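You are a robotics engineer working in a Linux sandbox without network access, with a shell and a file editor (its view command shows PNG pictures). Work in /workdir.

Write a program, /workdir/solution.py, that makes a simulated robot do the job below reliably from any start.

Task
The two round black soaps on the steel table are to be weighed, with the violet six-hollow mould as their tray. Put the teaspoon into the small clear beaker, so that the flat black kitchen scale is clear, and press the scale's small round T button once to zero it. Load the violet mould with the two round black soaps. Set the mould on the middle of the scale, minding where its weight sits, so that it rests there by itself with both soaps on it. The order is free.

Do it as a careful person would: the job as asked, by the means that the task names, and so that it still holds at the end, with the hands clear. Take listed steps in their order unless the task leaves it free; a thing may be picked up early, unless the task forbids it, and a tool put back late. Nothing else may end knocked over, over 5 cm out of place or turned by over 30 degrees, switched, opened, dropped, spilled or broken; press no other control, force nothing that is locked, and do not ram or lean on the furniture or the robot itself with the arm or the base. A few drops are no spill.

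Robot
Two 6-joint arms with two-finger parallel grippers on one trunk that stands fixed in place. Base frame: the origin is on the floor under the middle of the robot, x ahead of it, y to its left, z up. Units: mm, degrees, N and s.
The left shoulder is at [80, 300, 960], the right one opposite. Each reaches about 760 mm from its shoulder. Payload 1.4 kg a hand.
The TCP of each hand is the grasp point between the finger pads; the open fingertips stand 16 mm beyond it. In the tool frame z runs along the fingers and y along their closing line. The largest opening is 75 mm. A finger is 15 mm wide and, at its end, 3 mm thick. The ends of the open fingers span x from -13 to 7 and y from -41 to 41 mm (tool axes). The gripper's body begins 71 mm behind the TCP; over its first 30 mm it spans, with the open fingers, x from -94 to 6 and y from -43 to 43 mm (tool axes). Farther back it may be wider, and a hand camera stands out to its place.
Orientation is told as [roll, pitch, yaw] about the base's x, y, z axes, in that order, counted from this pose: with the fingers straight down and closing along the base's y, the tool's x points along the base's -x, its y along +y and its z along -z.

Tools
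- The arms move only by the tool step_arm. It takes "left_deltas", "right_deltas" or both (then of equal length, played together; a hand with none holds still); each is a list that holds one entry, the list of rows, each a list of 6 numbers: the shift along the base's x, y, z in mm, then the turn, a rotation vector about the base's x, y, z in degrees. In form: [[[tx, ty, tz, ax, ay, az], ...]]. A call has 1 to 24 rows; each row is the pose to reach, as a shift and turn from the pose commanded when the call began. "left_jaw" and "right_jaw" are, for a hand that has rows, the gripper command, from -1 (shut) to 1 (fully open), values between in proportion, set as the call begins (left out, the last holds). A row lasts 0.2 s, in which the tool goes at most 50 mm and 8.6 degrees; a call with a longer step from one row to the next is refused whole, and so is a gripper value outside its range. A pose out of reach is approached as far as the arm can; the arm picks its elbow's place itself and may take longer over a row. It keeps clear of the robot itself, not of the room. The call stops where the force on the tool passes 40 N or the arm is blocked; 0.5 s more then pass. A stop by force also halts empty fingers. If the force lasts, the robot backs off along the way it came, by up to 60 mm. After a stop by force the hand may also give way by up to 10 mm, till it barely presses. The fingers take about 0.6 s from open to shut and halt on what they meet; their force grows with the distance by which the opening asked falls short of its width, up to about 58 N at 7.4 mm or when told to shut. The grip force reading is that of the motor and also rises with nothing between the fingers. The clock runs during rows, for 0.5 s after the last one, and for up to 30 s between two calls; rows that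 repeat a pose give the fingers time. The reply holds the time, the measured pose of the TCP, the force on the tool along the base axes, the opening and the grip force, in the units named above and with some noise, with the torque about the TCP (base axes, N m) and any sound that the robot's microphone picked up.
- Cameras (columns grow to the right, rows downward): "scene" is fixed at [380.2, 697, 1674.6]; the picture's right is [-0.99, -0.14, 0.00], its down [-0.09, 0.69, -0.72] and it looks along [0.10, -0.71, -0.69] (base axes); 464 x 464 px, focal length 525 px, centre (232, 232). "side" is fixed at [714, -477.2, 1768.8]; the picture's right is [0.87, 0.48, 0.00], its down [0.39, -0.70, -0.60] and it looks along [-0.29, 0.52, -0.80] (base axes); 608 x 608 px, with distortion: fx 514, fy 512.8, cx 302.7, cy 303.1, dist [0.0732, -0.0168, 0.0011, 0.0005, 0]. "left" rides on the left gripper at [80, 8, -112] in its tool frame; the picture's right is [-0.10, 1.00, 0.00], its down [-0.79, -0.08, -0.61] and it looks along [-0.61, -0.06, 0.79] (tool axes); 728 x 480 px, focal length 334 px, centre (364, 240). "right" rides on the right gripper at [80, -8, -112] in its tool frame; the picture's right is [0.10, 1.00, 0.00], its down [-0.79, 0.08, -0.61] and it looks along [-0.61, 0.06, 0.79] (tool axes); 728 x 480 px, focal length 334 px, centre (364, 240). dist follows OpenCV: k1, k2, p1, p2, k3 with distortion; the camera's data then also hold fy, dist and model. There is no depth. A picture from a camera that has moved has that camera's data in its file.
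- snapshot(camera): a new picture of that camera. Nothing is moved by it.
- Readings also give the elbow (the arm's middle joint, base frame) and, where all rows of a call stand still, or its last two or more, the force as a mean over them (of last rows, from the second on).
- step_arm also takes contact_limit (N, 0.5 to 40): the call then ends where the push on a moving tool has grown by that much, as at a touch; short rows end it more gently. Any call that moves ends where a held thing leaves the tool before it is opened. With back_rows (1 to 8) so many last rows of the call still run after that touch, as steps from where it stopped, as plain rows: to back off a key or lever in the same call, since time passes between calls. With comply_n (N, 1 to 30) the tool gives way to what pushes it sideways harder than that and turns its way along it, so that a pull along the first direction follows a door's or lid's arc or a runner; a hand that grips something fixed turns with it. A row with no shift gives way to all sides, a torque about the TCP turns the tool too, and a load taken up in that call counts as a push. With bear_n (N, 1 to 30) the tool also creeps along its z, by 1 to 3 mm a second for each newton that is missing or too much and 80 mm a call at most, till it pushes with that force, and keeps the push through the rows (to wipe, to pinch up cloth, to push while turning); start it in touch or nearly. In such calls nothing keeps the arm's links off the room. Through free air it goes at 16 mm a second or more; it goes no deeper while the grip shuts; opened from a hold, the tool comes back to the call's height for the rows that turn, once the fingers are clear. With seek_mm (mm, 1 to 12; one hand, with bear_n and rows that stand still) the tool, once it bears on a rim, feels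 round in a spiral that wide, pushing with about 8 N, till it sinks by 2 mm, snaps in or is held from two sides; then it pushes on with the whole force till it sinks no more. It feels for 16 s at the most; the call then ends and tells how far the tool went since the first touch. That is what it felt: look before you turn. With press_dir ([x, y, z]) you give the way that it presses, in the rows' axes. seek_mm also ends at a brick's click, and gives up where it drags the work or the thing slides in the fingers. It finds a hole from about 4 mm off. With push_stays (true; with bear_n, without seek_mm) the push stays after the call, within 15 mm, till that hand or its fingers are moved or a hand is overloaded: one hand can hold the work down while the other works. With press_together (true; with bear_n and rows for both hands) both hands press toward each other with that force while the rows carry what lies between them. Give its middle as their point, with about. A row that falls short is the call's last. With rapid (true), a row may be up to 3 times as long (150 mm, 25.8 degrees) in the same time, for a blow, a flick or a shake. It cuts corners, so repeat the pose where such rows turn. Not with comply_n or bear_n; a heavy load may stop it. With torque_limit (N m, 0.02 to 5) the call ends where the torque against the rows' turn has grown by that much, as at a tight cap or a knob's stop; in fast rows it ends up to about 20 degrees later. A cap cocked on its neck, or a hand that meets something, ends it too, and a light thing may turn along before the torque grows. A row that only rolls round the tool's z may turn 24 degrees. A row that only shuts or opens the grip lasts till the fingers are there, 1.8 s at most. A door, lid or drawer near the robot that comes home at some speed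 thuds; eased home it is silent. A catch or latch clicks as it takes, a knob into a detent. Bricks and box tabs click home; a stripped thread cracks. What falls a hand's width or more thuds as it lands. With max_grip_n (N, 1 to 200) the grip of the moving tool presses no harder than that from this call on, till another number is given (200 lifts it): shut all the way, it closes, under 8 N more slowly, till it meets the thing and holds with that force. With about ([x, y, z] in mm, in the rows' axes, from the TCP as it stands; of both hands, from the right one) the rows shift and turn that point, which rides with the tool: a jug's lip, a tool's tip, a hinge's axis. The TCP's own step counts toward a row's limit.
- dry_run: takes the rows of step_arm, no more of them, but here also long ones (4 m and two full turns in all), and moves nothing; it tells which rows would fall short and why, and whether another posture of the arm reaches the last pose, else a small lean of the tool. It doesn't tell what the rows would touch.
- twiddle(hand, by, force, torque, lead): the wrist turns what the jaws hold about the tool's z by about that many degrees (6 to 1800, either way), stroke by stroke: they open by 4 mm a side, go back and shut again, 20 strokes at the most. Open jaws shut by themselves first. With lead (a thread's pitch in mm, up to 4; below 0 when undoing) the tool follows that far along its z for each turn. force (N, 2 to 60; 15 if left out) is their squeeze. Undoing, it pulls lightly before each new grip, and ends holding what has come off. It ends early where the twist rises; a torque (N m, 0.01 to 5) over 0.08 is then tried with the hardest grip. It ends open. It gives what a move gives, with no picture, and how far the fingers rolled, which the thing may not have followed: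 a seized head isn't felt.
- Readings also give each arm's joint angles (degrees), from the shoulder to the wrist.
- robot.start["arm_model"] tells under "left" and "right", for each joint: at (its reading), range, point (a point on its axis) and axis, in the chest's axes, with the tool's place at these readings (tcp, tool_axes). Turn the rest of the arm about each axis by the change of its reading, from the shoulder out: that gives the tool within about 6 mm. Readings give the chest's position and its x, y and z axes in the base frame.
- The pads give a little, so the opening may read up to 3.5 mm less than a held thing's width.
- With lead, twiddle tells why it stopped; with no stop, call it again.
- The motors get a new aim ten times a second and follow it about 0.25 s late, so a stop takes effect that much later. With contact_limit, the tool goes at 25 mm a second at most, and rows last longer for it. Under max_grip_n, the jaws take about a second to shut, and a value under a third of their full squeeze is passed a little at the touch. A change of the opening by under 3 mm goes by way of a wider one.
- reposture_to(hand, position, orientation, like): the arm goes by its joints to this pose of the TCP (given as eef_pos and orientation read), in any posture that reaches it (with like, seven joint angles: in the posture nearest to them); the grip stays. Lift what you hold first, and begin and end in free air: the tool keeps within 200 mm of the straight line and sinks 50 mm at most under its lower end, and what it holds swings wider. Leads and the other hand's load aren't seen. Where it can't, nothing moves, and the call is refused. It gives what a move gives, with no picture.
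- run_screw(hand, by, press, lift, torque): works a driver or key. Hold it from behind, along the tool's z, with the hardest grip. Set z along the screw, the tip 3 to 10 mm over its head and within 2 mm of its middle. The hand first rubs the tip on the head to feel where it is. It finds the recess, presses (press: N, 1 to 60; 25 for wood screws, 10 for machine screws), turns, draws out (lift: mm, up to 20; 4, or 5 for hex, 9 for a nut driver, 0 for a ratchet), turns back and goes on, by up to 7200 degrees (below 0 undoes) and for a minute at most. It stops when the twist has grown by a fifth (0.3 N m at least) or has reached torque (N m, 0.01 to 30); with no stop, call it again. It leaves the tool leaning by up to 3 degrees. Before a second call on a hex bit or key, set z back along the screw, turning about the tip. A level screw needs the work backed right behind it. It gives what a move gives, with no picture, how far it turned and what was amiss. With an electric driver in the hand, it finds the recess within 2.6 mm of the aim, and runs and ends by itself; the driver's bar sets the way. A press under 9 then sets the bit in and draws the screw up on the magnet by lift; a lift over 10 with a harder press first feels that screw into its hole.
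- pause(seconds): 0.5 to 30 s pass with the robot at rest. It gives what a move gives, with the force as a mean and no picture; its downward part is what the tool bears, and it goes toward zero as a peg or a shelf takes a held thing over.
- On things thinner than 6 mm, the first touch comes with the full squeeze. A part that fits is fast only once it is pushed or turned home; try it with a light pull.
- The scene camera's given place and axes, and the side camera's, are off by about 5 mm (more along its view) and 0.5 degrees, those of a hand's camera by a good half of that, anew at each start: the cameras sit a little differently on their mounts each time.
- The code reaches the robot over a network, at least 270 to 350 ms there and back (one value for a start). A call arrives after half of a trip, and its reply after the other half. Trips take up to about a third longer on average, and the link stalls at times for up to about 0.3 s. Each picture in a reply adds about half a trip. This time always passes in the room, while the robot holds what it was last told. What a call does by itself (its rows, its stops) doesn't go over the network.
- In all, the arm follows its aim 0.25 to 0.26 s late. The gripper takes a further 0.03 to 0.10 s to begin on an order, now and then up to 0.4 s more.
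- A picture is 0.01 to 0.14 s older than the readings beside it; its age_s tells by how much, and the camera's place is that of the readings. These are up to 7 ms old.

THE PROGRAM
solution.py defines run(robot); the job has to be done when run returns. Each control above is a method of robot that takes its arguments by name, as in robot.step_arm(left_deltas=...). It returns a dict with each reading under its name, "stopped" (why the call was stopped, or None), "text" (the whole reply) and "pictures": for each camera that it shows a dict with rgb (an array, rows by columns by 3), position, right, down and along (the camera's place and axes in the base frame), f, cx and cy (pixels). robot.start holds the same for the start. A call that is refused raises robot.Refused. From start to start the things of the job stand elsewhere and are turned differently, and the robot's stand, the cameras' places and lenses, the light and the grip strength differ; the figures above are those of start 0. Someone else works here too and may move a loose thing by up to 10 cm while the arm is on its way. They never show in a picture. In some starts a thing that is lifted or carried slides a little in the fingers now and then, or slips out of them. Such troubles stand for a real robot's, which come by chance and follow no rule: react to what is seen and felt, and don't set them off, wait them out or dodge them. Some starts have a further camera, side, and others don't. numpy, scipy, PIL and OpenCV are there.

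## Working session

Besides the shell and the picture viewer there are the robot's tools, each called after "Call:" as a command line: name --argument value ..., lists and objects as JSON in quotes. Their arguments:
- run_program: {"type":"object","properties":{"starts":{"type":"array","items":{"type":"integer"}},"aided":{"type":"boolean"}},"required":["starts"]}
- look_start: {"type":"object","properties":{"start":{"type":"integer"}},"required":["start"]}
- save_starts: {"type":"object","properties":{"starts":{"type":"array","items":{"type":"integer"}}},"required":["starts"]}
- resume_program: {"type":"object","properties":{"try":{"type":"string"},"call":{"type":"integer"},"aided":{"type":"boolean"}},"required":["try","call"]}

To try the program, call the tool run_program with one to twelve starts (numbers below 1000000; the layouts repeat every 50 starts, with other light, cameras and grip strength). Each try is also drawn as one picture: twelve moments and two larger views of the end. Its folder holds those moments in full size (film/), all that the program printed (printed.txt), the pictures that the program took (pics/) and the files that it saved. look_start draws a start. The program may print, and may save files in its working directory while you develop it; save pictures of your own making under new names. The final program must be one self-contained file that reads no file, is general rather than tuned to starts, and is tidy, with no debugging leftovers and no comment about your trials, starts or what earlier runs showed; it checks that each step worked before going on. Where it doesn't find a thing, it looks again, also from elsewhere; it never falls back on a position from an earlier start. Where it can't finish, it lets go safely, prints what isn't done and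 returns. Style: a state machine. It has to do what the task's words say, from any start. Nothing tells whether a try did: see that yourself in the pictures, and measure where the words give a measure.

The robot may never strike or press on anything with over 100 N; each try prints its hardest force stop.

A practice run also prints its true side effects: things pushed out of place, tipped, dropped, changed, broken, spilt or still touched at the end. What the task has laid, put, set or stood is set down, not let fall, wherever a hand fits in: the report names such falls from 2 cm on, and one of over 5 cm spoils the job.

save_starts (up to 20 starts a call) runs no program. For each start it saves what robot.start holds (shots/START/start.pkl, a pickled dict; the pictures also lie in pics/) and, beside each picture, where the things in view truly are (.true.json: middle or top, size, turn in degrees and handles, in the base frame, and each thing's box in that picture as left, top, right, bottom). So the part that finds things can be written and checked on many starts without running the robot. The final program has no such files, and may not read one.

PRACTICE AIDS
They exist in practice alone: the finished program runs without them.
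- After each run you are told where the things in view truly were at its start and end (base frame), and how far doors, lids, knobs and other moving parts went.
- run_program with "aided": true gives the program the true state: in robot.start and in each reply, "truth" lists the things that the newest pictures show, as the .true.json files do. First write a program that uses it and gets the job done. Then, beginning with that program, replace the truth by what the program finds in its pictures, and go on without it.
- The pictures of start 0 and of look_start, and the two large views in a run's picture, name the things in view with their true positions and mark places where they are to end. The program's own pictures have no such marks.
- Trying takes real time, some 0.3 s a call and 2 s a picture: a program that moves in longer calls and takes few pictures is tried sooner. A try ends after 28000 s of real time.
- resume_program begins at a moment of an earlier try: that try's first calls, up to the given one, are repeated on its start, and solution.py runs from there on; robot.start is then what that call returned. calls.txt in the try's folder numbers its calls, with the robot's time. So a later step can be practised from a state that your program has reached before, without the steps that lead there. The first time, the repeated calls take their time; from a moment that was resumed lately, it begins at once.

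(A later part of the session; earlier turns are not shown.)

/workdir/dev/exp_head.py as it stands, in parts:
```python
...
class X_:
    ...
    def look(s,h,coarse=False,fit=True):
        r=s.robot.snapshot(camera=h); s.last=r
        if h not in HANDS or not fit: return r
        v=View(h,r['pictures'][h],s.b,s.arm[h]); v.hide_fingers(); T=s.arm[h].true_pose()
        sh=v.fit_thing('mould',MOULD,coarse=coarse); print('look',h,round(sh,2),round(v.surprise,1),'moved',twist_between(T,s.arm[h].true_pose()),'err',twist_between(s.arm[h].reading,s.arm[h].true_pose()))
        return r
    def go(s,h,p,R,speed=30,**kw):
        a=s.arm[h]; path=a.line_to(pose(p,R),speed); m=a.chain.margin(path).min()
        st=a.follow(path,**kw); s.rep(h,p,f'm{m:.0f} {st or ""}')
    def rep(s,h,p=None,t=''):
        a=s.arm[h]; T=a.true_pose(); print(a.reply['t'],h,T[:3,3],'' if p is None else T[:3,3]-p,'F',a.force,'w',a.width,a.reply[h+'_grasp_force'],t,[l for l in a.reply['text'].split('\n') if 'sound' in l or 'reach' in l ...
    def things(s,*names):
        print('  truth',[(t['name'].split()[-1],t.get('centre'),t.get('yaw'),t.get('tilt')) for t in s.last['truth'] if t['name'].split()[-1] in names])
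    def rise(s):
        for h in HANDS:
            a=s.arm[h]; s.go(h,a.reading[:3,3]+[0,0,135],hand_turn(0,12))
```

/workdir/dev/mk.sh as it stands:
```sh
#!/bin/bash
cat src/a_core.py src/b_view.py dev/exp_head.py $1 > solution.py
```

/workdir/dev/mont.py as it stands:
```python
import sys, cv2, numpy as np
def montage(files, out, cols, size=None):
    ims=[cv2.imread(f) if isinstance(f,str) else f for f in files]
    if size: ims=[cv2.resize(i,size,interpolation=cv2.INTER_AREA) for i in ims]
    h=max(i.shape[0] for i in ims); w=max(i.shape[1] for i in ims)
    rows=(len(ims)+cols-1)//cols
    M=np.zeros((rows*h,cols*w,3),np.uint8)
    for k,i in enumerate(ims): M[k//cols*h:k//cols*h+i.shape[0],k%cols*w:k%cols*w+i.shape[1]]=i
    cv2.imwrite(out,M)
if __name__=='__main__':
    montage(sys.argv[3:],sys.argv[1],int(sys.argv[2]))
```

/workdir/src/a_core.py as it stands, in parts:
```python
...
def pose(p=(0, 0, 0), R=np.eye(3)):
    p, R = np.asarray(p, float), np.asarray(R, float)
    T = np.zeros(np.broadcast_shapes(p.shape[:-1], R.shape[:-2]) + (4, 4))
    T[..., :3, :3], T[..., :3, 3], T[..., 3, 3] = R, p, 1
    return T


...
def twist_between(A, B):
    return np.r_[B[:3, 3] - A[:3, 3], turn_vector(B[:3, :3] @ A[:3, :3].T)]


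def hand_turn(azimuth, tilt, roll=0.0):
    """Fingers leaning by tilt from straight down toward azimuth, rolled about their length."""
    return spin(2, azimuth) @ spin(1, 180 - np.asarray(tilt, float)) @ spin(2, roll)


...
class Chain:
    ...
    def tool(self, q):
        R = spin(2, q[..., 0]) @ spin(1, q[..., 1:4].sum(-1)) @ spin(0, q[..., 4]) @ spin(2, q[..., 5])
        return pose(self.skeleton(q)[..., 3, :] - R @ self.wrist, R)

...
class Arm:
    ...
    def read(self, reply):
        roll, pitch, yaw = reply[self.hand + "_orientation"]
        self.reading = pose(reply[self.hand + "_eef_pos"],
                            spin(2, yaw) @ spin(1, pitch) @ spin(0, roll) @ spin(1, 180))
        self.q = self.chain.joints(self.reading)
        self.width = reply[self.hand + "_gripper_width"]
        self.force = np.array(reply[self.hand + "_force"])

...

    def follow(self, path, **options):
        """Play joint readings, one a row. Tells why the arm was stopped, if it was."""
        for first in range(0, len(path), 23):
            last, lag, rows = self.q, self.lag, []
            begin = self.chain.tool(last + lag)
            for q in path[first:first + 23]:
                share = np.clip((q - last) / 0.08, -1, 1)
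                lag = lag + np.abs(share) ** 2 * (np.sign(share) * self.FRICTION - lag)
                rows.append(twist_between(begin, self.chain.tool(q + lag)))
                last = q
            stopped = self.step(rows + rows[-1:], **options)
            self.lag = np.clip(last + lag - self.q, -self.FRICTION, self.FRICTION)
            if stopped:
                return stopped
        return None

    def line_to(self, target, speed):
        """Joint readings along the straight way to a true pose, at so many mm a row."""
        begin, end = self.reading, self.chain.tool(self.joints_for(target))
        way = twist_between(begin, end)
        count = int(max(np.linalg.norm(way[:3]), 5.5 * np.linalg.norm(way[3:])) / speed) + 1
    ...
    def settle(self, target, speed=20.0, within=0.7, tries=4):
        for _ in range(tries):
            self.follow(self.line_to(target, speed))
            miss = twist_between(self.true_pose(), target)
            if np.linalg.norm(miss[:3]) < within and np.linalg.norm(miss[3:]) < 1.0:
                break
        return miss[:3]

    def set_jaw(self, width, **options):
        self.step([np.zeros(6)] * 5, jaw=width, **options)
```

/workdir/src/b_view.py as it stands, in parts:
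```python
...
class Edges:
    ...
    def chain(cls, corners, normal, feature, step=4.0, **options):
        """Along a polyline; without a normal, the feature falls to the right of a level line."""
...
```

View /workdir/dev/m.png

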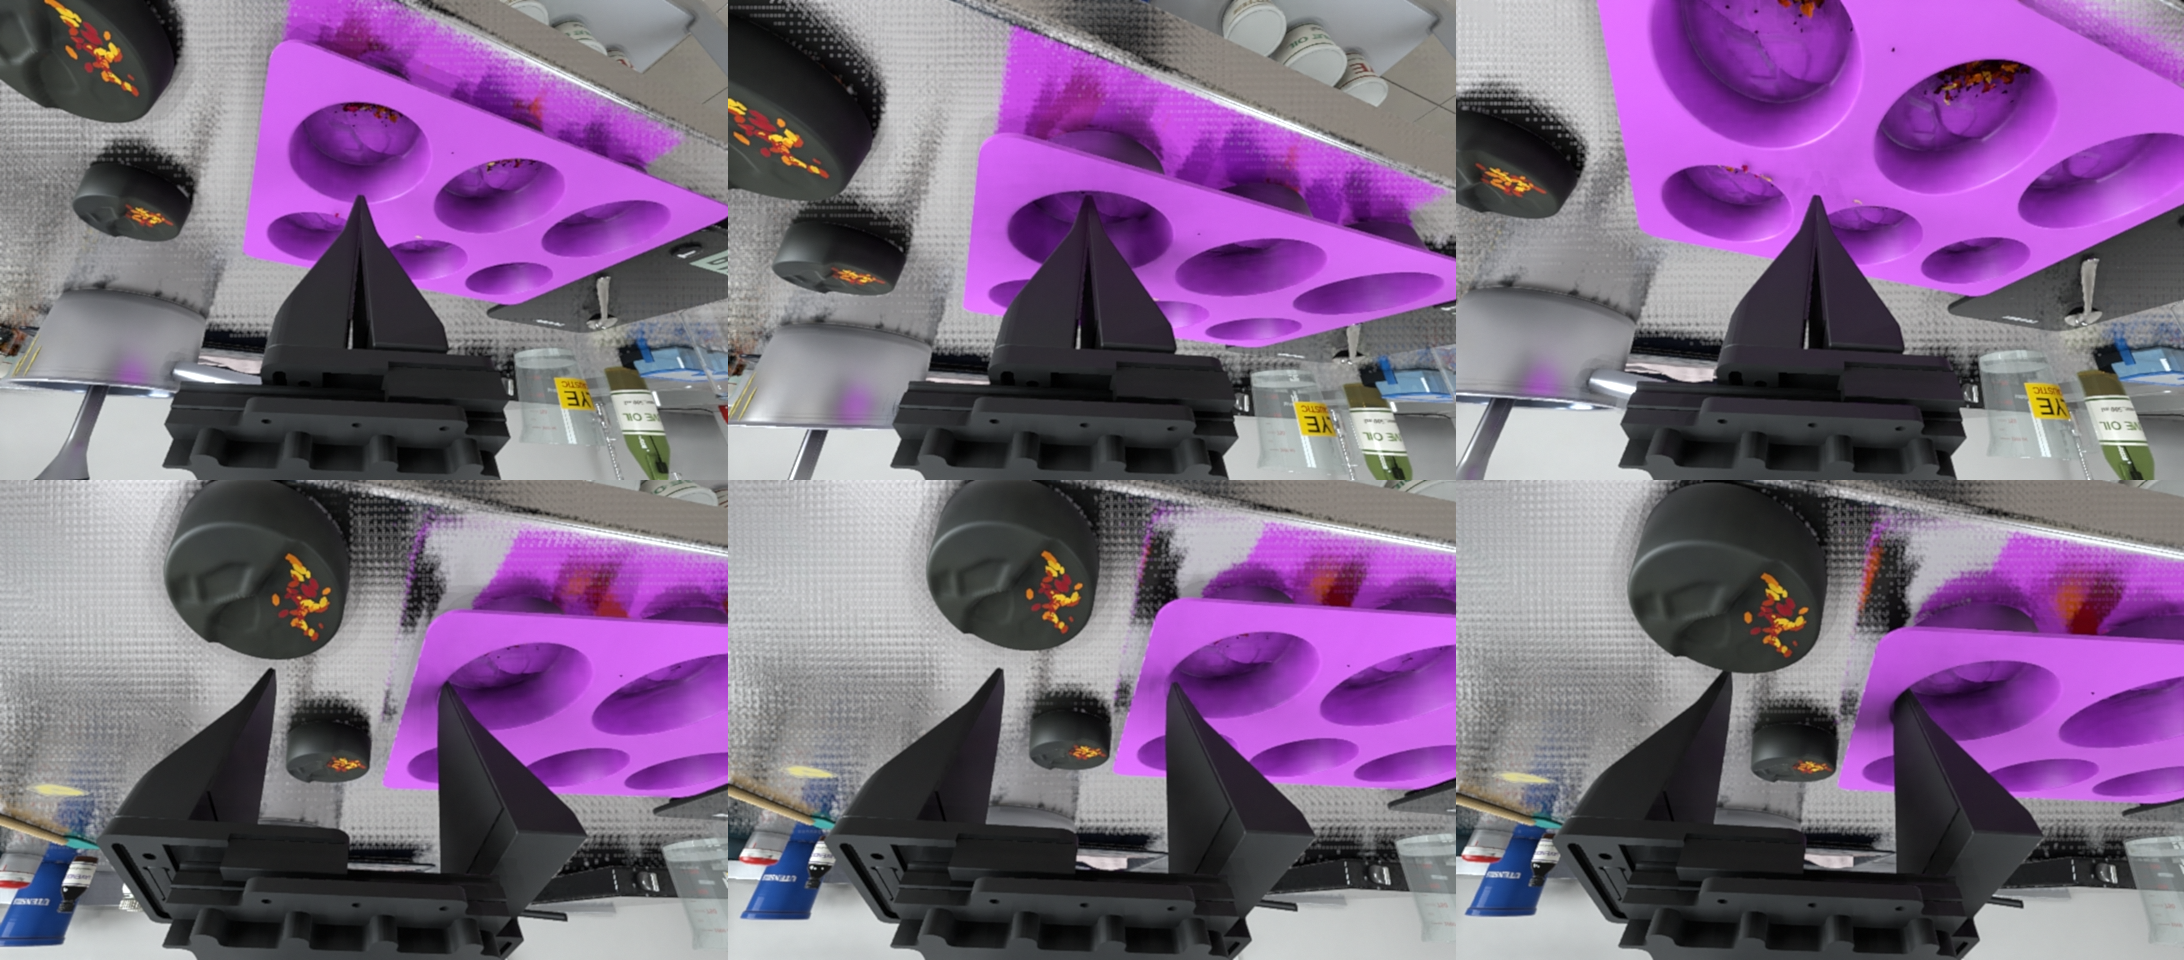

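```bash
cd /workdir; python3 - <<'E'
s=open('/workdir/src/a_core.py').read()
s=s.replace('''    def follow(self, path, **options):
        """Play joint readings, one a row. Tells why the arm was stopped, if it was."""
''','''    def follow(self, path, touching=False, **options):
        """Play joint readings, one a row. Tells why the arm was stopped, if it was.

        In free air a small lag beyond the friction is sag, and is made up for from then on."""
''')
s=s.replace('''            self.lag = np.clip(last + lag - self.q, -self.FRICTION, self.FRICTION)
            if stopped:
                return stopped
''','''            if stopped:
                self.lag = np.zeros(6)
                return stopped
            self.lag = last + lag - self.q
            self.short = twist_between(self.reading, self.chain.tool(last))[:3]
            if not touching and np.linalg.norm(self.short) < 12:
                self.lag = np.clip(self.lag, -self.FRICTION, self.FRICTION)
''')
open('/workdir/src/a_core.py','w').write(s)
E
cat > dev/e1.py <<'E'
def run(robot):
    s=X_(robot); s.rise(); h='right'; a=s.arm[h]
    s.go(h,[420,-140,1050],hand_turn(20,22)); s.look(h,True)
    for cs,ch,az0,az,tl in (([480,-280,0],[479.5,-159,0],3,15,22),([600,-280,0],[560.5,-1,0],2,28,36)):
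        R=hand_turn(az0,tl); c=np.array(cs)
        s.go(h,c+[0,0,985],R); s.look(h); print(a.settle(pose(c+[0,0,950],R))); s.look(h)
        s.go(h,c+[0,0,929],R,speed=10); s.look(h)
        a.set_jaw(0,max_grip_n=25); s.rep(h); s.look(h); s.things('soap')
        s.go(h,c+[0,0,985],R,speed=15); s.look(h); s.things('soap')
        R=hand_turn(az,tl); c=np.array(ch)
        s.go(h,c+[0,0,980],R); s.look(h);  print(a.settle(pose(c+[0,0,966],R))); s.look(h); s.things('soap')
        for z in range(961,943,-4): s.go(h,c+[0,0,z],R,touching=True)
        s.look(h); s.things('soap','mould')
        a.set_jaw(75); s.rep(h); s.go(h,c+[-10,0,1000],R); s.look(h); s.things('soap','mould')
E
dev/mk.sh dev/e1.py
```

```text
(no output)
```

Call:
run_program --starts '[0]' --aided true

```text
start 0: the program ran to its end; ended at 83 s after 62 calls; force stops 0; side effects: none; picture: runs/008_start0/film.png
truly, at the start (base frame, mm): teaspoon middle [582.0, 136.0, 925.0], turned 50.0 degrees; lab beaker middle [575.0, 327.0, 947.0], turned -67.0 degrees; kitchen scale tare button middle [484.0, 95.0, 919.0], slid to -0.0 (shut 0.0, open 2.0); round charcoal soap middle [480.0, -280.0, 912.0], turned -90.0 degrees; left violet soap mould middle [520.0, -80.0, 915.0], turned 0.0 degrees; round charcoal soap middle [600.0, -280.0, 912.0], turned -90.0 degrees; kitchen scale pan top [588.0, 150.0, 918.0], turned -90.0 degrees; kitchen scale middle [570.0, 150.0, 909.0], turned -90.0 degrees
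truly, at the end (base frame, mm): teaspoon middle [582.0, 136.0, 925.0], turned 50.0 degrees; lab beaker middle [575.0, 327.0, 947.0], turned -67.0 degrees; kitchen scale tare button middle [484.0, 95.0, 919.0], slid to -0.0 (shut 0.0, open 2.0); round charcoal soap middle [477.0, -159.0, 940.0], turned -77.0 degrees; left violet soap mould middle [520.0, -80.0, 915.0], turned 0.0 degrees; round charcoal soap middle [559.0, -2.0, 941.0], turned -60.0 degrees; kitchen scale pan top [588.0, 150.0, 918.0], turned -90.0 degrees; kitchen scale middle [570.0, 150.0, 909.0], turned -90.0 degrees
truly, parts that move: kitchen scale tare button slides from 0 (shut) to 2 (open) mm: -0 at the start, -0 to -0 on the way, -0 at the end
477.0, -159.0, 940.0], -78.0, 24), ('mould', [520.0, -80.0, 915.0], 0.0, 0), ('soap', [600.0, -280.0, 912.0], -90.0, 0)]
46.8 right [ 601.7 -277.9  991.7] [1.7 2.1 6.7] F [-5.7  0.3 -2. ] w 75.0 0.0 m15  
look right 0.82 2.0 moved [0.  1.3 0.4 0.1 0.  0. ] err [-2.7  1.2  0.5  0.7  0.8 -1.8]
[-0.5  0.4 -1.5]
look right 0.82 1.7 moved [-0.   0.3 -0.5 -0.   0.1 -0. ] err [-2.5  1.3  0.   0.6  0.8 -1.8]
55.3 right [ 602.2 -279.2  933.3] [2.2 0.8 4.3] F [ 1.9 -0.6  1.7] w 75.0 0.2 m20  
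look right 0.8 0.8 moved [ 0.2 -0.1  0.1 -0.   0.  -0. ] err [-2.3  1.1  0.1  0.6  0.9 -1.8]
58.5 right [ 602.  -279.2  930.5]  F [-3.7 -0.3  0.3] w 61.1 22.2  
look right 0.82 0.4 moved [ 0.1 -0.   0.  -0.   0.  -0. ] err [-2.2  1.1  0.2  0.6  0.9 -1.8]
  truth [('soap', [477.0, -159.0, 940.0], -78.0, 24), ('soap', [600.0, -281.0, 912.0], -90.0, 0)]
61.1 right [ 598.9 -281.   981.9] [-1.1 -1.  -3.1] F [-5.6 -0.1 -2.7] w 61.1 21.3 m16  
look right 0.94 0.6 moved [-0.1  0.3  0.1  0.   0.   0. ] err [-2.5  1.4  0.3  0.6  0.9 -1.8]
  truth [('soap', [477.0, -159.0, 940.0], -78.0, 24), ('soap', [597.0, -281.0, 964.0], -90.0, 0)]
64.8 right [560.1  -3.4 978.9] [-0.4 -2.4 -1.1] F [-9.2 -5.5 -3.6] w 60.6 22.3 m2  
look right 0.62 4.1 moved [ 0.6  0.2 -1.4 -0.1 -0.1  0.1] err [-1.1 -1.  -1.9 -0.1  0.9 -1.7]
[0.4 0.3 4.3]
look right 0.0 3.6 moved [0. 0. 0. 0. 0. 0.] err [-1.1 -1.1 -1.9 -0.1  1.  -1.8]
  truth [('soap', [477.0, -159.0, 940.0], -77.0, 24), ('soap', [556.0, -5.0, 942.0], -61.0, 4)]
72.5 right [559.7  -1.1 961.5] [-0.8 -0.1  0.5] F [3.4 1.6 1.5] w 60.4 22.7 m7  
73.8 right [559.7  -1.1 961.4] [-0.8 -0.1  4.4] F [6.9 3.6 2.3] w 60.4 22.1 m8  
75.1 right [561.   -1.3 960.4] [ 0.5 -0.3  7.4] F [1.4 0.3 1. ] w 60.4 22.7 m9  
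76.4 right [562.9   0.8 959.2] [ 2.4  1.8 10.2] F [5.2 2.6 5.2] w 60.4 22.8 m9  
77.7 right [563.3  -0.  959.1] [ 2.8  1.  14.1] F [4.5 3.1 5.2] w 60.4 22.9 m10  
look right 0.0 4.2 moved [0. 0. 0. 0. 0. 0.] err [-1.2 -1.2 -2.2 -0.   1.1 -1.7]
  truth [('soap', [477.0, -159.0, 940.0], -77.0, 24), ('mould', [520.0, -80.0, 915.0], 0.0, 0), ('soap', [558.0, -3.0, 942.0], -61.0, 10)]
80.3 right [559.3  -2.  949.4]  F [-0.9 -0.4  1.6] w 75.1 0.1  
81.9 right [ 553.     1.  1019.1] [ 2.5  2.  19.1] F [-2.4 -2.1  1.2] w 75.1 0.1 m-1  
look right 0.72 2.4 moved [ 0.9 -0.4  0.1 -0.  -0.1  0. ] err [-0.5 -1.3 -1.7 -0.   1.  -1.7]
  truth [('soap', [477.0, -159.0, 940.0], -77.0, 24), ('mould', [520.0, -80.0, 915.0], 0.0, 0), ('soap', [559.0, -2.0, 941.0], -60.0, 19)]
```

```bash
cd /workdir; d=$(ls -d runs/* | tail -1); head -34 $d/printed.txt | tail -28| cut -c1-190; cd $d/pics; ls *_right.png | tr '\n' ' '; python3 ../../../dev/mont.py ../../../dev/m.png 3 $(ls *_right.png | sed -n '6p;9p;10p;11p;15p;18p;19p;20p;7p')
```

```text
9.5 right [ 478.3 -277.5  986.7] [-1.7  2.5  1.7] F [-3.3  0.4 -0.9] w 75.0 0.1 m19  
look right 0.97 4.2 moved [-0.6  1.4  0.6  0.1 -0.   0.2] err [-2.4  1.4  1.6  0.2  0.4 -1.9]
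[-3.4 -0.3 -1.7]
look right 0.93 7.6 moved [ 0.6 -1.1 -0.5  0.1 -0.1 -0. ] err [-1.7  0.2  1.   0.2  0.3 -1.9]
17.9 right [ 479.5 -279.2  928.1] [-0.5  0.8 -0.9] F [ 0.3 -0.1  2. ] w 75.0 0.2 m27  
look right 0.8 0.8 moved [ 0.2 -0.2  0.2  0.  -0.   0. ] err [-1.4 -0.   1.3  0.2  0.3 -1.9]
21.3 right [ 479.1 -279.2  927. ]  F [-2.2 -0.1 -0.5] w 62.6 22.4  
look right 0.82 0.6 moved [-0.1 -0.2 -0.1  0.   0.   0. ] err [-1.4 -0.2  1.3  0.2  0.3 -1.9]
  truth [('soap', [480.0, -280.0, 912.0], -90.0, 0), ('soap', [600.0, -280.0, 912.0], -90.0, 0)]
23.9 right [ 477.6 -280.6  979.3] [-2.4 -0.6 -5.7] F [-4.4  0.  -3.5] w 62.6 22.9 m24  
look right 0.97 2.3 moved [-0.3  0.3  0.   0.   0.1  0.1] err [-2.1  0.4  1.4  0.2  0.4 -1.8]
  truth [('soap', [478.0, -280.0, 964.0], -89.0, 1), ('soap', [600.0, -280.0, 912.0], -90.0, 0)]
26.5 right [ 481.9 -157.7  979.1] [ 2.4  1.3 -0.9] F [-4.  -1.8 -2.3] w 62.6 22.3 m21  
look right 0.8 1.0 moved [-0.4 -0.1 -0.2 -0.1  0.1 -0. ] err [-1.7 -0.7  1.   0.   0.5 -1.9]
[ 0.5  0.4 -0.7]
look right 0.84 2.9 moved [-0.2 -0.3 -0.4 -0.1  0.  -0. ] err [-1.8 -1.   0.6 -0.   0.5 -1.9]
  truth [('soap', [480.0, -160.0, 952.0], -78.0, 0), ('soap', [600.0, -280.0, 912.0], -90.0, 0)]
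34.0 right [ 479.6 -159.6  960.4] [ 0.1 -0.6 -0.6] F [2.1 0.6 1. ] w 62.6 22.0 m23  
35.2 right [ 479.5 -159.7  959.5] [-0.  -0.7  2.5] F [ 1.3 -0.3  0.5] w 62.6 22.6 m23  
36.5 right [ 479.7 -159.2  956.2] [ 0.2 -0.2  3.2] F [-1.3 -1.2  0.2] w 62.6 22.5 m24  
37.8 right [ 479.8 -159.   956.1] [ 0.3 -0.   7.1] F [4.4 1.3 4.3] w 62.6 21.8 m24  
39.2 right [ 479.9 -159.2  955.9] [ 0.4 -0.2 10.9] F [4.4 1.1 6. ] w 62.6 22.4 m25  
look right 0.79 3.9 moved [-0.2  0.3  0.4 -0.  -0.   0. ] err [-1.9 -0.7  1.  -0.   0.5 -1.9]
  truth [('soap', [481.0, -159.0, 942.0], -78.0, 1), ('mould', [520.0, -80.0, 915.0], 0.0, 0), ('soap', [600.0, -280.0, 912.0], -90.0, 0)]
42.2 right [ 479.7 -159.   956.7]  F [0.9 0.8 1.5] w 75.0 0.1  
43.7 right [ 470.  -160.  1005.7] [ 0.5 -1.   5.7] F [-1.6 -1.5 -3.2] w 75.0 0.1 m20  
look right 0.87 1.7 moved [ 0.3 -0.1 -0.3 -0.   0.  -0. ] err [-1.8 -0.7  0.7 -0.1  0.5 -2. ]
  truth [('soap', [477.0, -159.0, 940.0], -78.0, 24), ('mould', [520.0, -80.0, 915.0], 0.0, 0), ('soap', [600.0, -280.0, 912.0], -90.0, 0)]
000_right.png 005_right.png 007_right.png 013_right.png 015_right.png 018_right.png 021_right.png 023_right.png 029_right.png 036_right.png 040_right.png 042_right.png 048_right.png 051_right.png 053_right.png 056_right.png 058_right.png 064_right.png 072_right.png 075_right.png 
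```

View /workdir/dev/m.png

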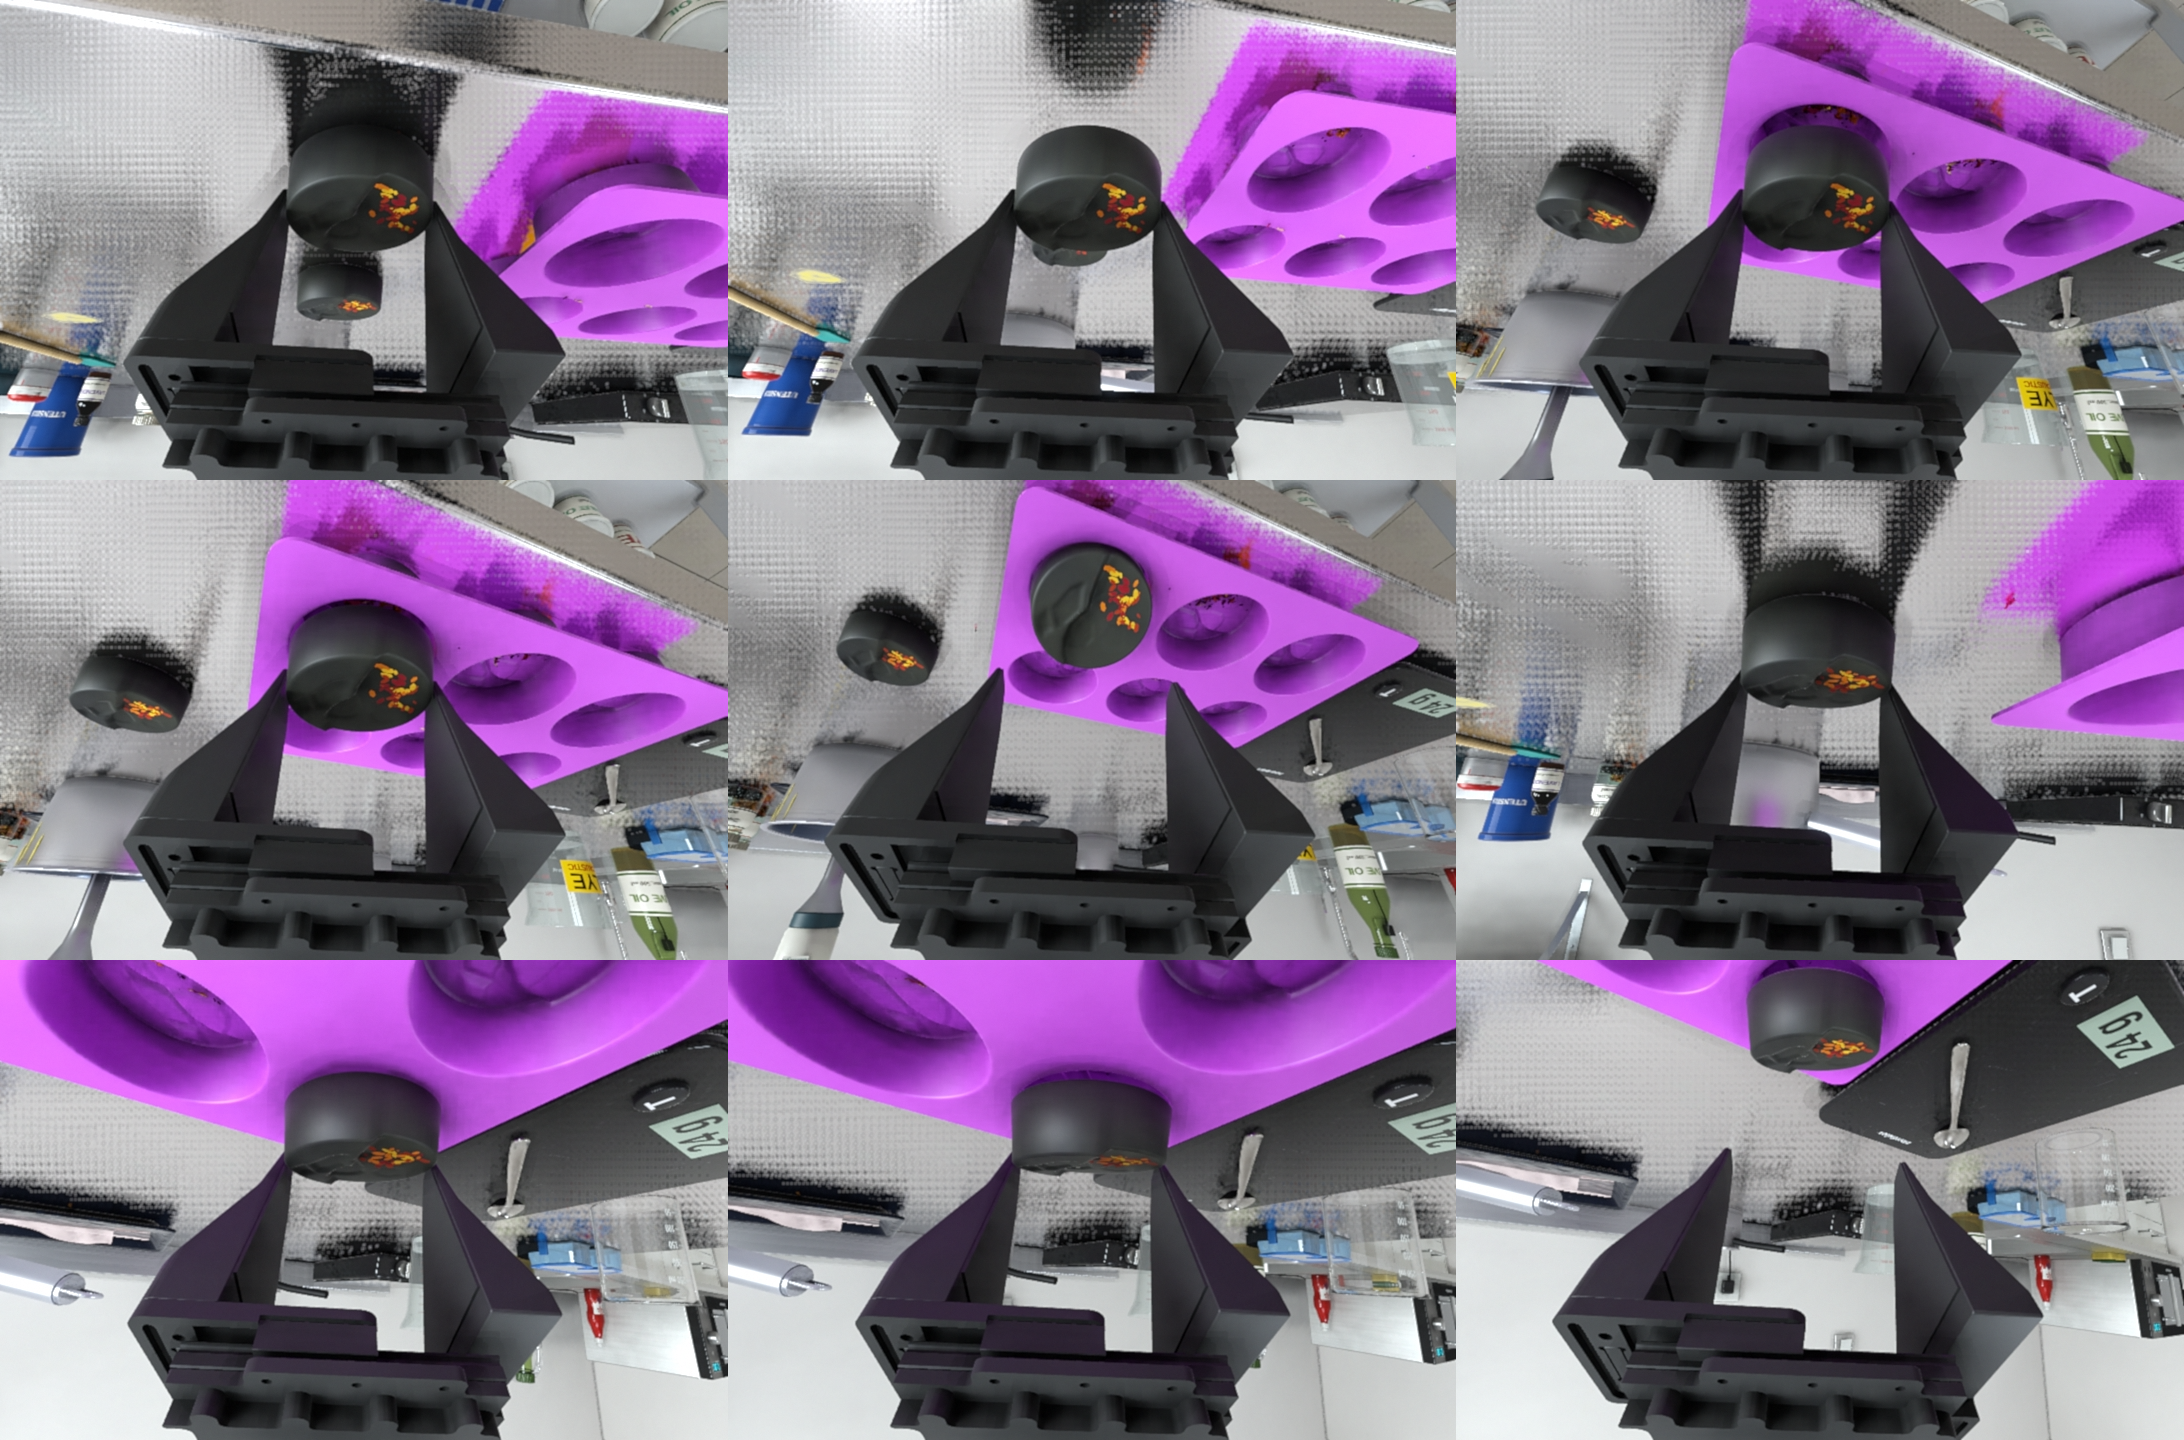

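```bash
cd /workdir; ls; ls dev src runs; wc -l src/* dev/*.py; cat src/a_core.py
```

```text
dev
pics
runs
shots
solution.py
src
start0
dev:
calib.pkl
cam.py
e1.py
exp_head.py
fit0.py
kin.py
lib0.py
m.png
mk.sh
mont.py
summ.py
t.py
t2.py
t3.py
zoom.py

runs:
004_start0
005_start0
006_start0
006_start26
006_start33
006_start9
007_start0
008_start0

src:
a_core.py
b_view.py
  287 src/a_core.py
  231 src/b_view.py
   17 dev/cam.py
   14 dev/e1.py
   27 dev/exp_head.py
   58 dev/fit0.py
   50 dev/kin.py
   26 dev/lib0.py
   11 dev/mont.py
   11 dev/summ.py
   13 dev/t.py
   32 dev/t2.py
   46 dev/t3.py
   14 dev/zoom.py
  837 total
"""Weigh two soaps in their mould: clear the scale, zero it, load the mould and set it on the pan.

Units are mm, degrees and N. Poses are 4 x 4 matrices in the base frame.
"""
import cv2
import numpy as np
from scipy.ndimage import map_coordinates

HANDS = ("left", "right")
X, Y, Z = np.eye(3)


class Setback(Exception):
    """A step did not work out; its state may be tried again."""


# ---------------------------------------------------------------- geometry

def unit(v):
    return v / (np.linalg.norm(v, axis=-1, keepdims=True) + 1e-12)


def wrap(angle, period=360.0):
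    return (angle + period / 2) % period - period / 2


def heading(v):
    return np.degrees(np.arctan2(v[..., 1], v[..., 0]))


def spin(axis, angle):
    """Rotations about the base axis 0, 1 or 2; the angle may be an array."""
    a = np.radians(np.asarray(angle, float))
    i, j = (axis + 1) % 3, (axis + 2) % 3
    R = np.zeros(a.shape + (3, 3))
    R[..., axis, axis] = 1
    R[..., i, i] = R[..., j, j] = np.cos(a)
    R[..., j, i] = np.sin(a)
    R[..., i, j] = -np.sin(a)
    return R


def turn(vector):
    return cv2.Rodrigues(np.radians(np.asarray(vector, float)))[0]


def turn_vector(R):
    w = np.array([R[2, 1] - R[1, 2], R[0, 2] - R[2, 0], R[1, 0] - R[0, 1]]) / 2
    return unit(w) * np.degrees(np.arctan2(np.linalg.norm(w), (np.trace(R) - 1) / 2))


def pose(p=(0, 0, 0), R=np.eye(3)):
    p, R = np.asarray(p, float), np.asarray(R, float)
    T = np.zeros(np.broadcast_shapes(p.shape[:-1], R.shape[:-2]) + (4, 4))
    T[..., :3, :3], T[..., :3, 3], T[..., 3, 3] = R, p, 1
    return T


def inverse(T):
    return np.linalg.inv(T)


def apply(T, points):
    return np.asarray(points, float) @ np.swapaxes(T[..., :3, :3], -1, -2) + (
        T[..., None, :3, 3] if np.ndim(points) > 1 else T[..., :3, 3])


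def shifted(T, shift):
    return pose(T[..., :3, 3] + shift, T[..., :3, :3])


def nudged(T, twist):
    """T shifted and turned (about its own origin) along the base axes."""
    return pose(T[:3, 3] + twist[:3], turn(twist[3:]) @ T[:3, :3])


def twist_between(A, B):
    return np.r_[B[:3, 3] - A[:3, 3], turn_vector(B[:3, :3] @ A[:3, :3].T)]


def hand_turn(azimuth, tilt, roll=0.0):
    """Fingers leaning by tilt from straight down toward azimuth, rolled about their length."""
    return spin(2, azimuth) @ spin(1, 180 - np.asarray(tilt, float)) @ spin(2, roll)


# ---------------------------------------------------------------- the arm's kinematics

class Chain:
    """Closed-form kinematics: base yaw, three pitch joints, side swing and roll."""

    def __init__(self, start, hand):
        model = start["arm_model"][hand]
        used = [i for i, axis in enumerate(model["axis"]) if np.any(axis)]
        points = np.array(model["point"])[used] + start["chest position"]
        axes = unit(np.array(model["axis"])[used])
        tool = pose(np.add(model["tcp"], start["chest position"]), np.array(model["tool_axes"]).T)
        wrist = points[5] + axes[5] * ((points[4] - points[5]) @ axes[5])
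        self.base = np.r_[points[0, :2], points[1, 2]]
        self.offset = np.linalg.norm(points[1, :2] - points[0, :2])
        self.links = np.linalg.norm(np.diff([points[1], points[2], points[3], wrist], axis=0), axis=1)
        self.wrist = apply(inverse(tool), wrist) * [1, 0, 1]
        q = self.joints(tool)
        ranges = np.array(model["range"])[used]
        self.limits = ranges + (q - np.array(model["at"])[used])[:, None]
        for j in (0, 4, 5):
            self.limits[j] = np.array([-1, 1]) * (ranges[j, 1] - ranges[j, 0]) / 2 if j else (-120, 120)
        self.limits[2, 0] = 4.0

    def skeleton(self, q):
        """Shoulder, elbow, wrist pitch joint and wrist centre."""
        pitch = np.radians(np.cumsum(q[..., 1:4], axis=-1))
        zero = np.zeros(q.shape[:-1] + (1,))
        out = self.offset + np.concatenate([zero, np.cumsum(self.links * np.sin(pitch), -1)], -1)
        up = np.concatenate([zero, np.cumsum(self.links * np.cos(pitch), -1)], -1)
        yaw = np.radians(q[..., :1])
        return self.base + np.stack([out * np.cos(yaw), out * np.sin(yaw), up], -1)

    def tool(self, q):
        R = spin(2, q[..., 0]) @ spin(1, q[..., 1:4].sum(-1)) @ spin(0, q[..., 4]) @ spin(2, q[..., 5])
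        return pose(self.skeleton(q)[..., 3, :] - R @ self.wrist, R)

    def joints(self, T):
        w = apply(T, self.wrist) - self.base
        yaw = heading(w)
        M = spin(2, -yaw) @ T[..., :3, :3]
        pitch = np.arctan2(M[..., 0, 2], M[..., 2, 2])
        pitch = np.where(pitch < -1, pitch + 2 * np.pi, pitch)
        a, b, c = self.links
        out = np.hypot(w[..., 0], w[..., 1]) - self.offset - c * np.sin(pitch)
        up = w[..., 2] - c * np.cos(pitch)
        bend = (out ** 2 + up ** 2 - a * a - b * b) / (2 * a * b)
        elbow = np.arccos(np.clip(bend, -1, 1))
        shoulder = np.arctan2(out, up) - np.arctan2(b * np.sin(elbow), a + b * np.cos(elbow))
        side = -np.arcsin(np.clip(M[..., 1, 2], -1, 1))
        roll = np.arctan2(M[..., 1, 0], M[..., 1, 1])
        elbow_or_gap = np.where(bend > 1, 1 - bend, elbow)
        return np.stack([yaw, *np.degrees([shoulder, elbow_or_gap, pitch - shoulder - elbow, side, roll])], -1)

    def margin(self, q):
        """Degrees left to the nearest joint limit; a nearly straight elbow counts as near."""
        room = np.minimum(q - self.limits[:, 0], self.limits[:, 1] - q)
        return (room * [1, 1, 0.4, 1, 1, 1]).min(-1)


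# ---------------------------------------------------------------- what is believed about the world

class Belief:
    """A Kalman filter over the errors of arms and cameras and the poses of the things."""

    def __init__(self):
        self.x, self.P, self.part = np.zeros(0), np.zeros((0, 0)), {}

    def set(self, name, mean, sigma):
        if name not in self.part:
            self.part[name] = np.arange(len(self.x), len(self.x) + len(sigma))
            self.x = np.pad(self.x, (0, len(sigma)))
            self.P = np.pad(self.P, (0, len(sigma)))
        i = self.part[name]
        self.x[i] = mean
        self.P[i, :] = self.P[:, i] = 0
        self.P[i, i] = np.square(sigma)

    def get(self, name, x=None):
        return (self.x if x is None else x)[self.part[name]]

    def fade(self, name, keep, sigma):
        i = self.part[name]
        self.x[i] *= keep
        self.P[i, :] *= keep
        self.P[:, i] *= keep
        self.P[i, i] += (1 - keep ** 2) * np.square(sigma)

    def slope(self, function, names):
        """Jacobian of a pose-valued function of the state, as twists."""
        H, T = np.zeros((6, len(self.x))), function(self.x)
        for i in np.concatenate([self.part[name] for name in names]):
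            x = self.x.copy()
            x[i] += 0.01
            H[:, i] = twist_between(T, function(x)) / 0.01
        return H

    def update(self, H, spread, twist, information):
        gain = self.P @ H.T @ inverse(spread)
        self.x = self.x + gain @ twist
        self.P = self.P - gain @ (spread - inverse(information + inverse(spread))) @ gain.T
        self.P = (self.P + self.P.T) / 2


class Arm:
    """One arm: where its hand truly is, and moves that make up for the friction of its joints."""

    FRICTION = np.array([0.18, 0.55, 0.42, 0.36, 0.28, 0.26])
    PLAY = [0.6, 0.6, 0.6, 0.1, 0.1, 0.12]
    SAG = [0.7, 0.7, 1.6, 1.0]

    def __init__(self, robot, belief, hand):
        self.robot, self.belief, self.hand = robot, belief, hand
        self.chain = Chain(robot.start, hand)
        self.lag = np.zeros(6)
        self.read(robot.start)
        belief.set(hand + " joints", 0, [1.0, 1.0, 1.0, 2.0, 2.2, 2.8])
        belief.set(hand + " base", 0, [4, 4, 3, 0.3, 0.3, 0.1])
        belief.set(hand + " sag", self.SAG, [0.6, 1.0, 1.0, 1.0])
        belief.set(hand + " tool", 0, [1.5, 1.5, 1.5])
        belief.set(hand + " play", 0, self.PLAY)
        belief.set(hand + " mount", 0, [3, 3, 3, 0.25, 0.25, 0.25])
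        self.errors = [hand + part for part in (" joints", " base", " sag", " tool", " play")]

    def read(self, reply):
        roll, pitch, yaw = reply[self.hand + "_orientation"]
        self.reading = pose(reply[self.hand + "_eef_pos"],
                            spin(2, yaw) @ spin(1, pitch) @ spin(0, roll) @ spin(1, 180))
        self.q = self.chain.joints(self.reading)
        self.width = reply[self.hand + "_gripper_width"]
        self.force = np.array(reply[self.hand + "_force"])

    def true_pose(self, q=None, x=None):
        q = self.q if q is None else q
        joints, base, sag, tool, play = (self.belief.get(name, x) for name in self.errors)
        bones = self.chain.skeleton(q)
        T = self.chain.tool(q)
        weight = apply(T, [-43, 0, -110])
        outward = spin(2, q[0])
        swing_axis = outward @ spin(1, q[1:4].sum())[:, 0]
        levers = np.r_[(weight - bones[:3]) @ outward[:, 0], np.cross(weight - bones[3], -Z) @ swing_axis]
        T = self.chain.tool(q + joints + np.r_[0, sag * levers / [1000, 1000, 200, 200], 0])
        T = pose(self.chain.base + base[:3], turn(base[3:])) @ shifted(T, -self.chain.base) @ pose(tool)
        return nudged(T, play)

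    def joints_for(self, target):
        """The joint readings at which the hand truly is at the target."""
        aim = target
        for _ in range(4):
            q = self.chain.joints(aim)
            aim = target @ inverse(self.true_pose(q)) @ self.chain.tool(q)
        return self.chain.joints(aim)

    def step(self, rows, **options):
        if "jaw" in options:
            options[self.hand + "_jaw"] = float(np.clip(options.pop("jaw") / 37.5 - 1, -1, 1))
        before = self.reading
        self.reply = self.robot.step_arm(**{self.hand + "_deltas": [np.round(rows, 3).tolist()]}, **options)
        self.read(self.reply)
        way = twist_between(before, self.reading)
        keep = np.exp(-(np.linalg.norm(way[:3]) + 4 * np.linalg.norm(way[3:])) / 150)
        self.belief.fade(self.hand + " play", keep, self.PLAY)
        return self.reply["stopped"]

    def follow(self, path, touching=False, **options):
        """Play joint readings, one a row. Tells why the arm was stopped, if it was.

        In free air a small lag beyond the friction is sag, and is made up for from then on."""
        for first in range(0, len(path), 23):
            last, lag, rows = self.q, self.lag, []
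            begin = self.chain.tool(last + lag)
            for q in path[first:first + 23]:
                share = np.clip((q - last) / 0.08, -1, 1)
                lag = lag + np.abs(share) ** 2 * (np.sign(share) * self.FRICTION - lag)
                rows.append(twist_between(begin, self.chain.tool(q + lag)))
                last = q
            stopped = self.step(rows + rows[-1:], **options)
            if stopped:
                self.lag = np.zeros(6)
                return stopped
            self.lag = last + lag - self.q
            self.short = twist_between(self.reading, self.chain.tool(last))[:3]
            if not touching and np.linalg.norm(self.short) < 12:
                self.lag = np.clip(self.lag, -self.FRICTION, self.FRICTION)
        return None

    def line_to(self, target, speed):
        """Joint readings along the straight way to a true pose, at so many mm a row."""
        begin, end = self.reading, self.chain.tool(self.joints_for(target))
        way = twist_between(begin, end)
        count = int(max(np.linalg.norm(way[:3]), 5.5 * np.linalg.norm(way[3:])) / speed) + 1
        return self.chain.joints(np.array([nudged(begin, way * k / count) for k in range(1, count + 1)]))

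    def settle(self, target, speed=20.0, within=0.7, tries=4):
        for _ in range(tries):
            self.follow(self.line_to(target, speed))
            miss = twist_between(self.true_pose(), target)
            if np.linalg.norm(miss[:3]) < within and np.linalg.norm(miss[3:]) < 1.0:
                break
        return miss[:3]

    def set_jaw(self, width, **options):
        self.step([np.zeros(6)] * 5, jaw=width, **options)
```

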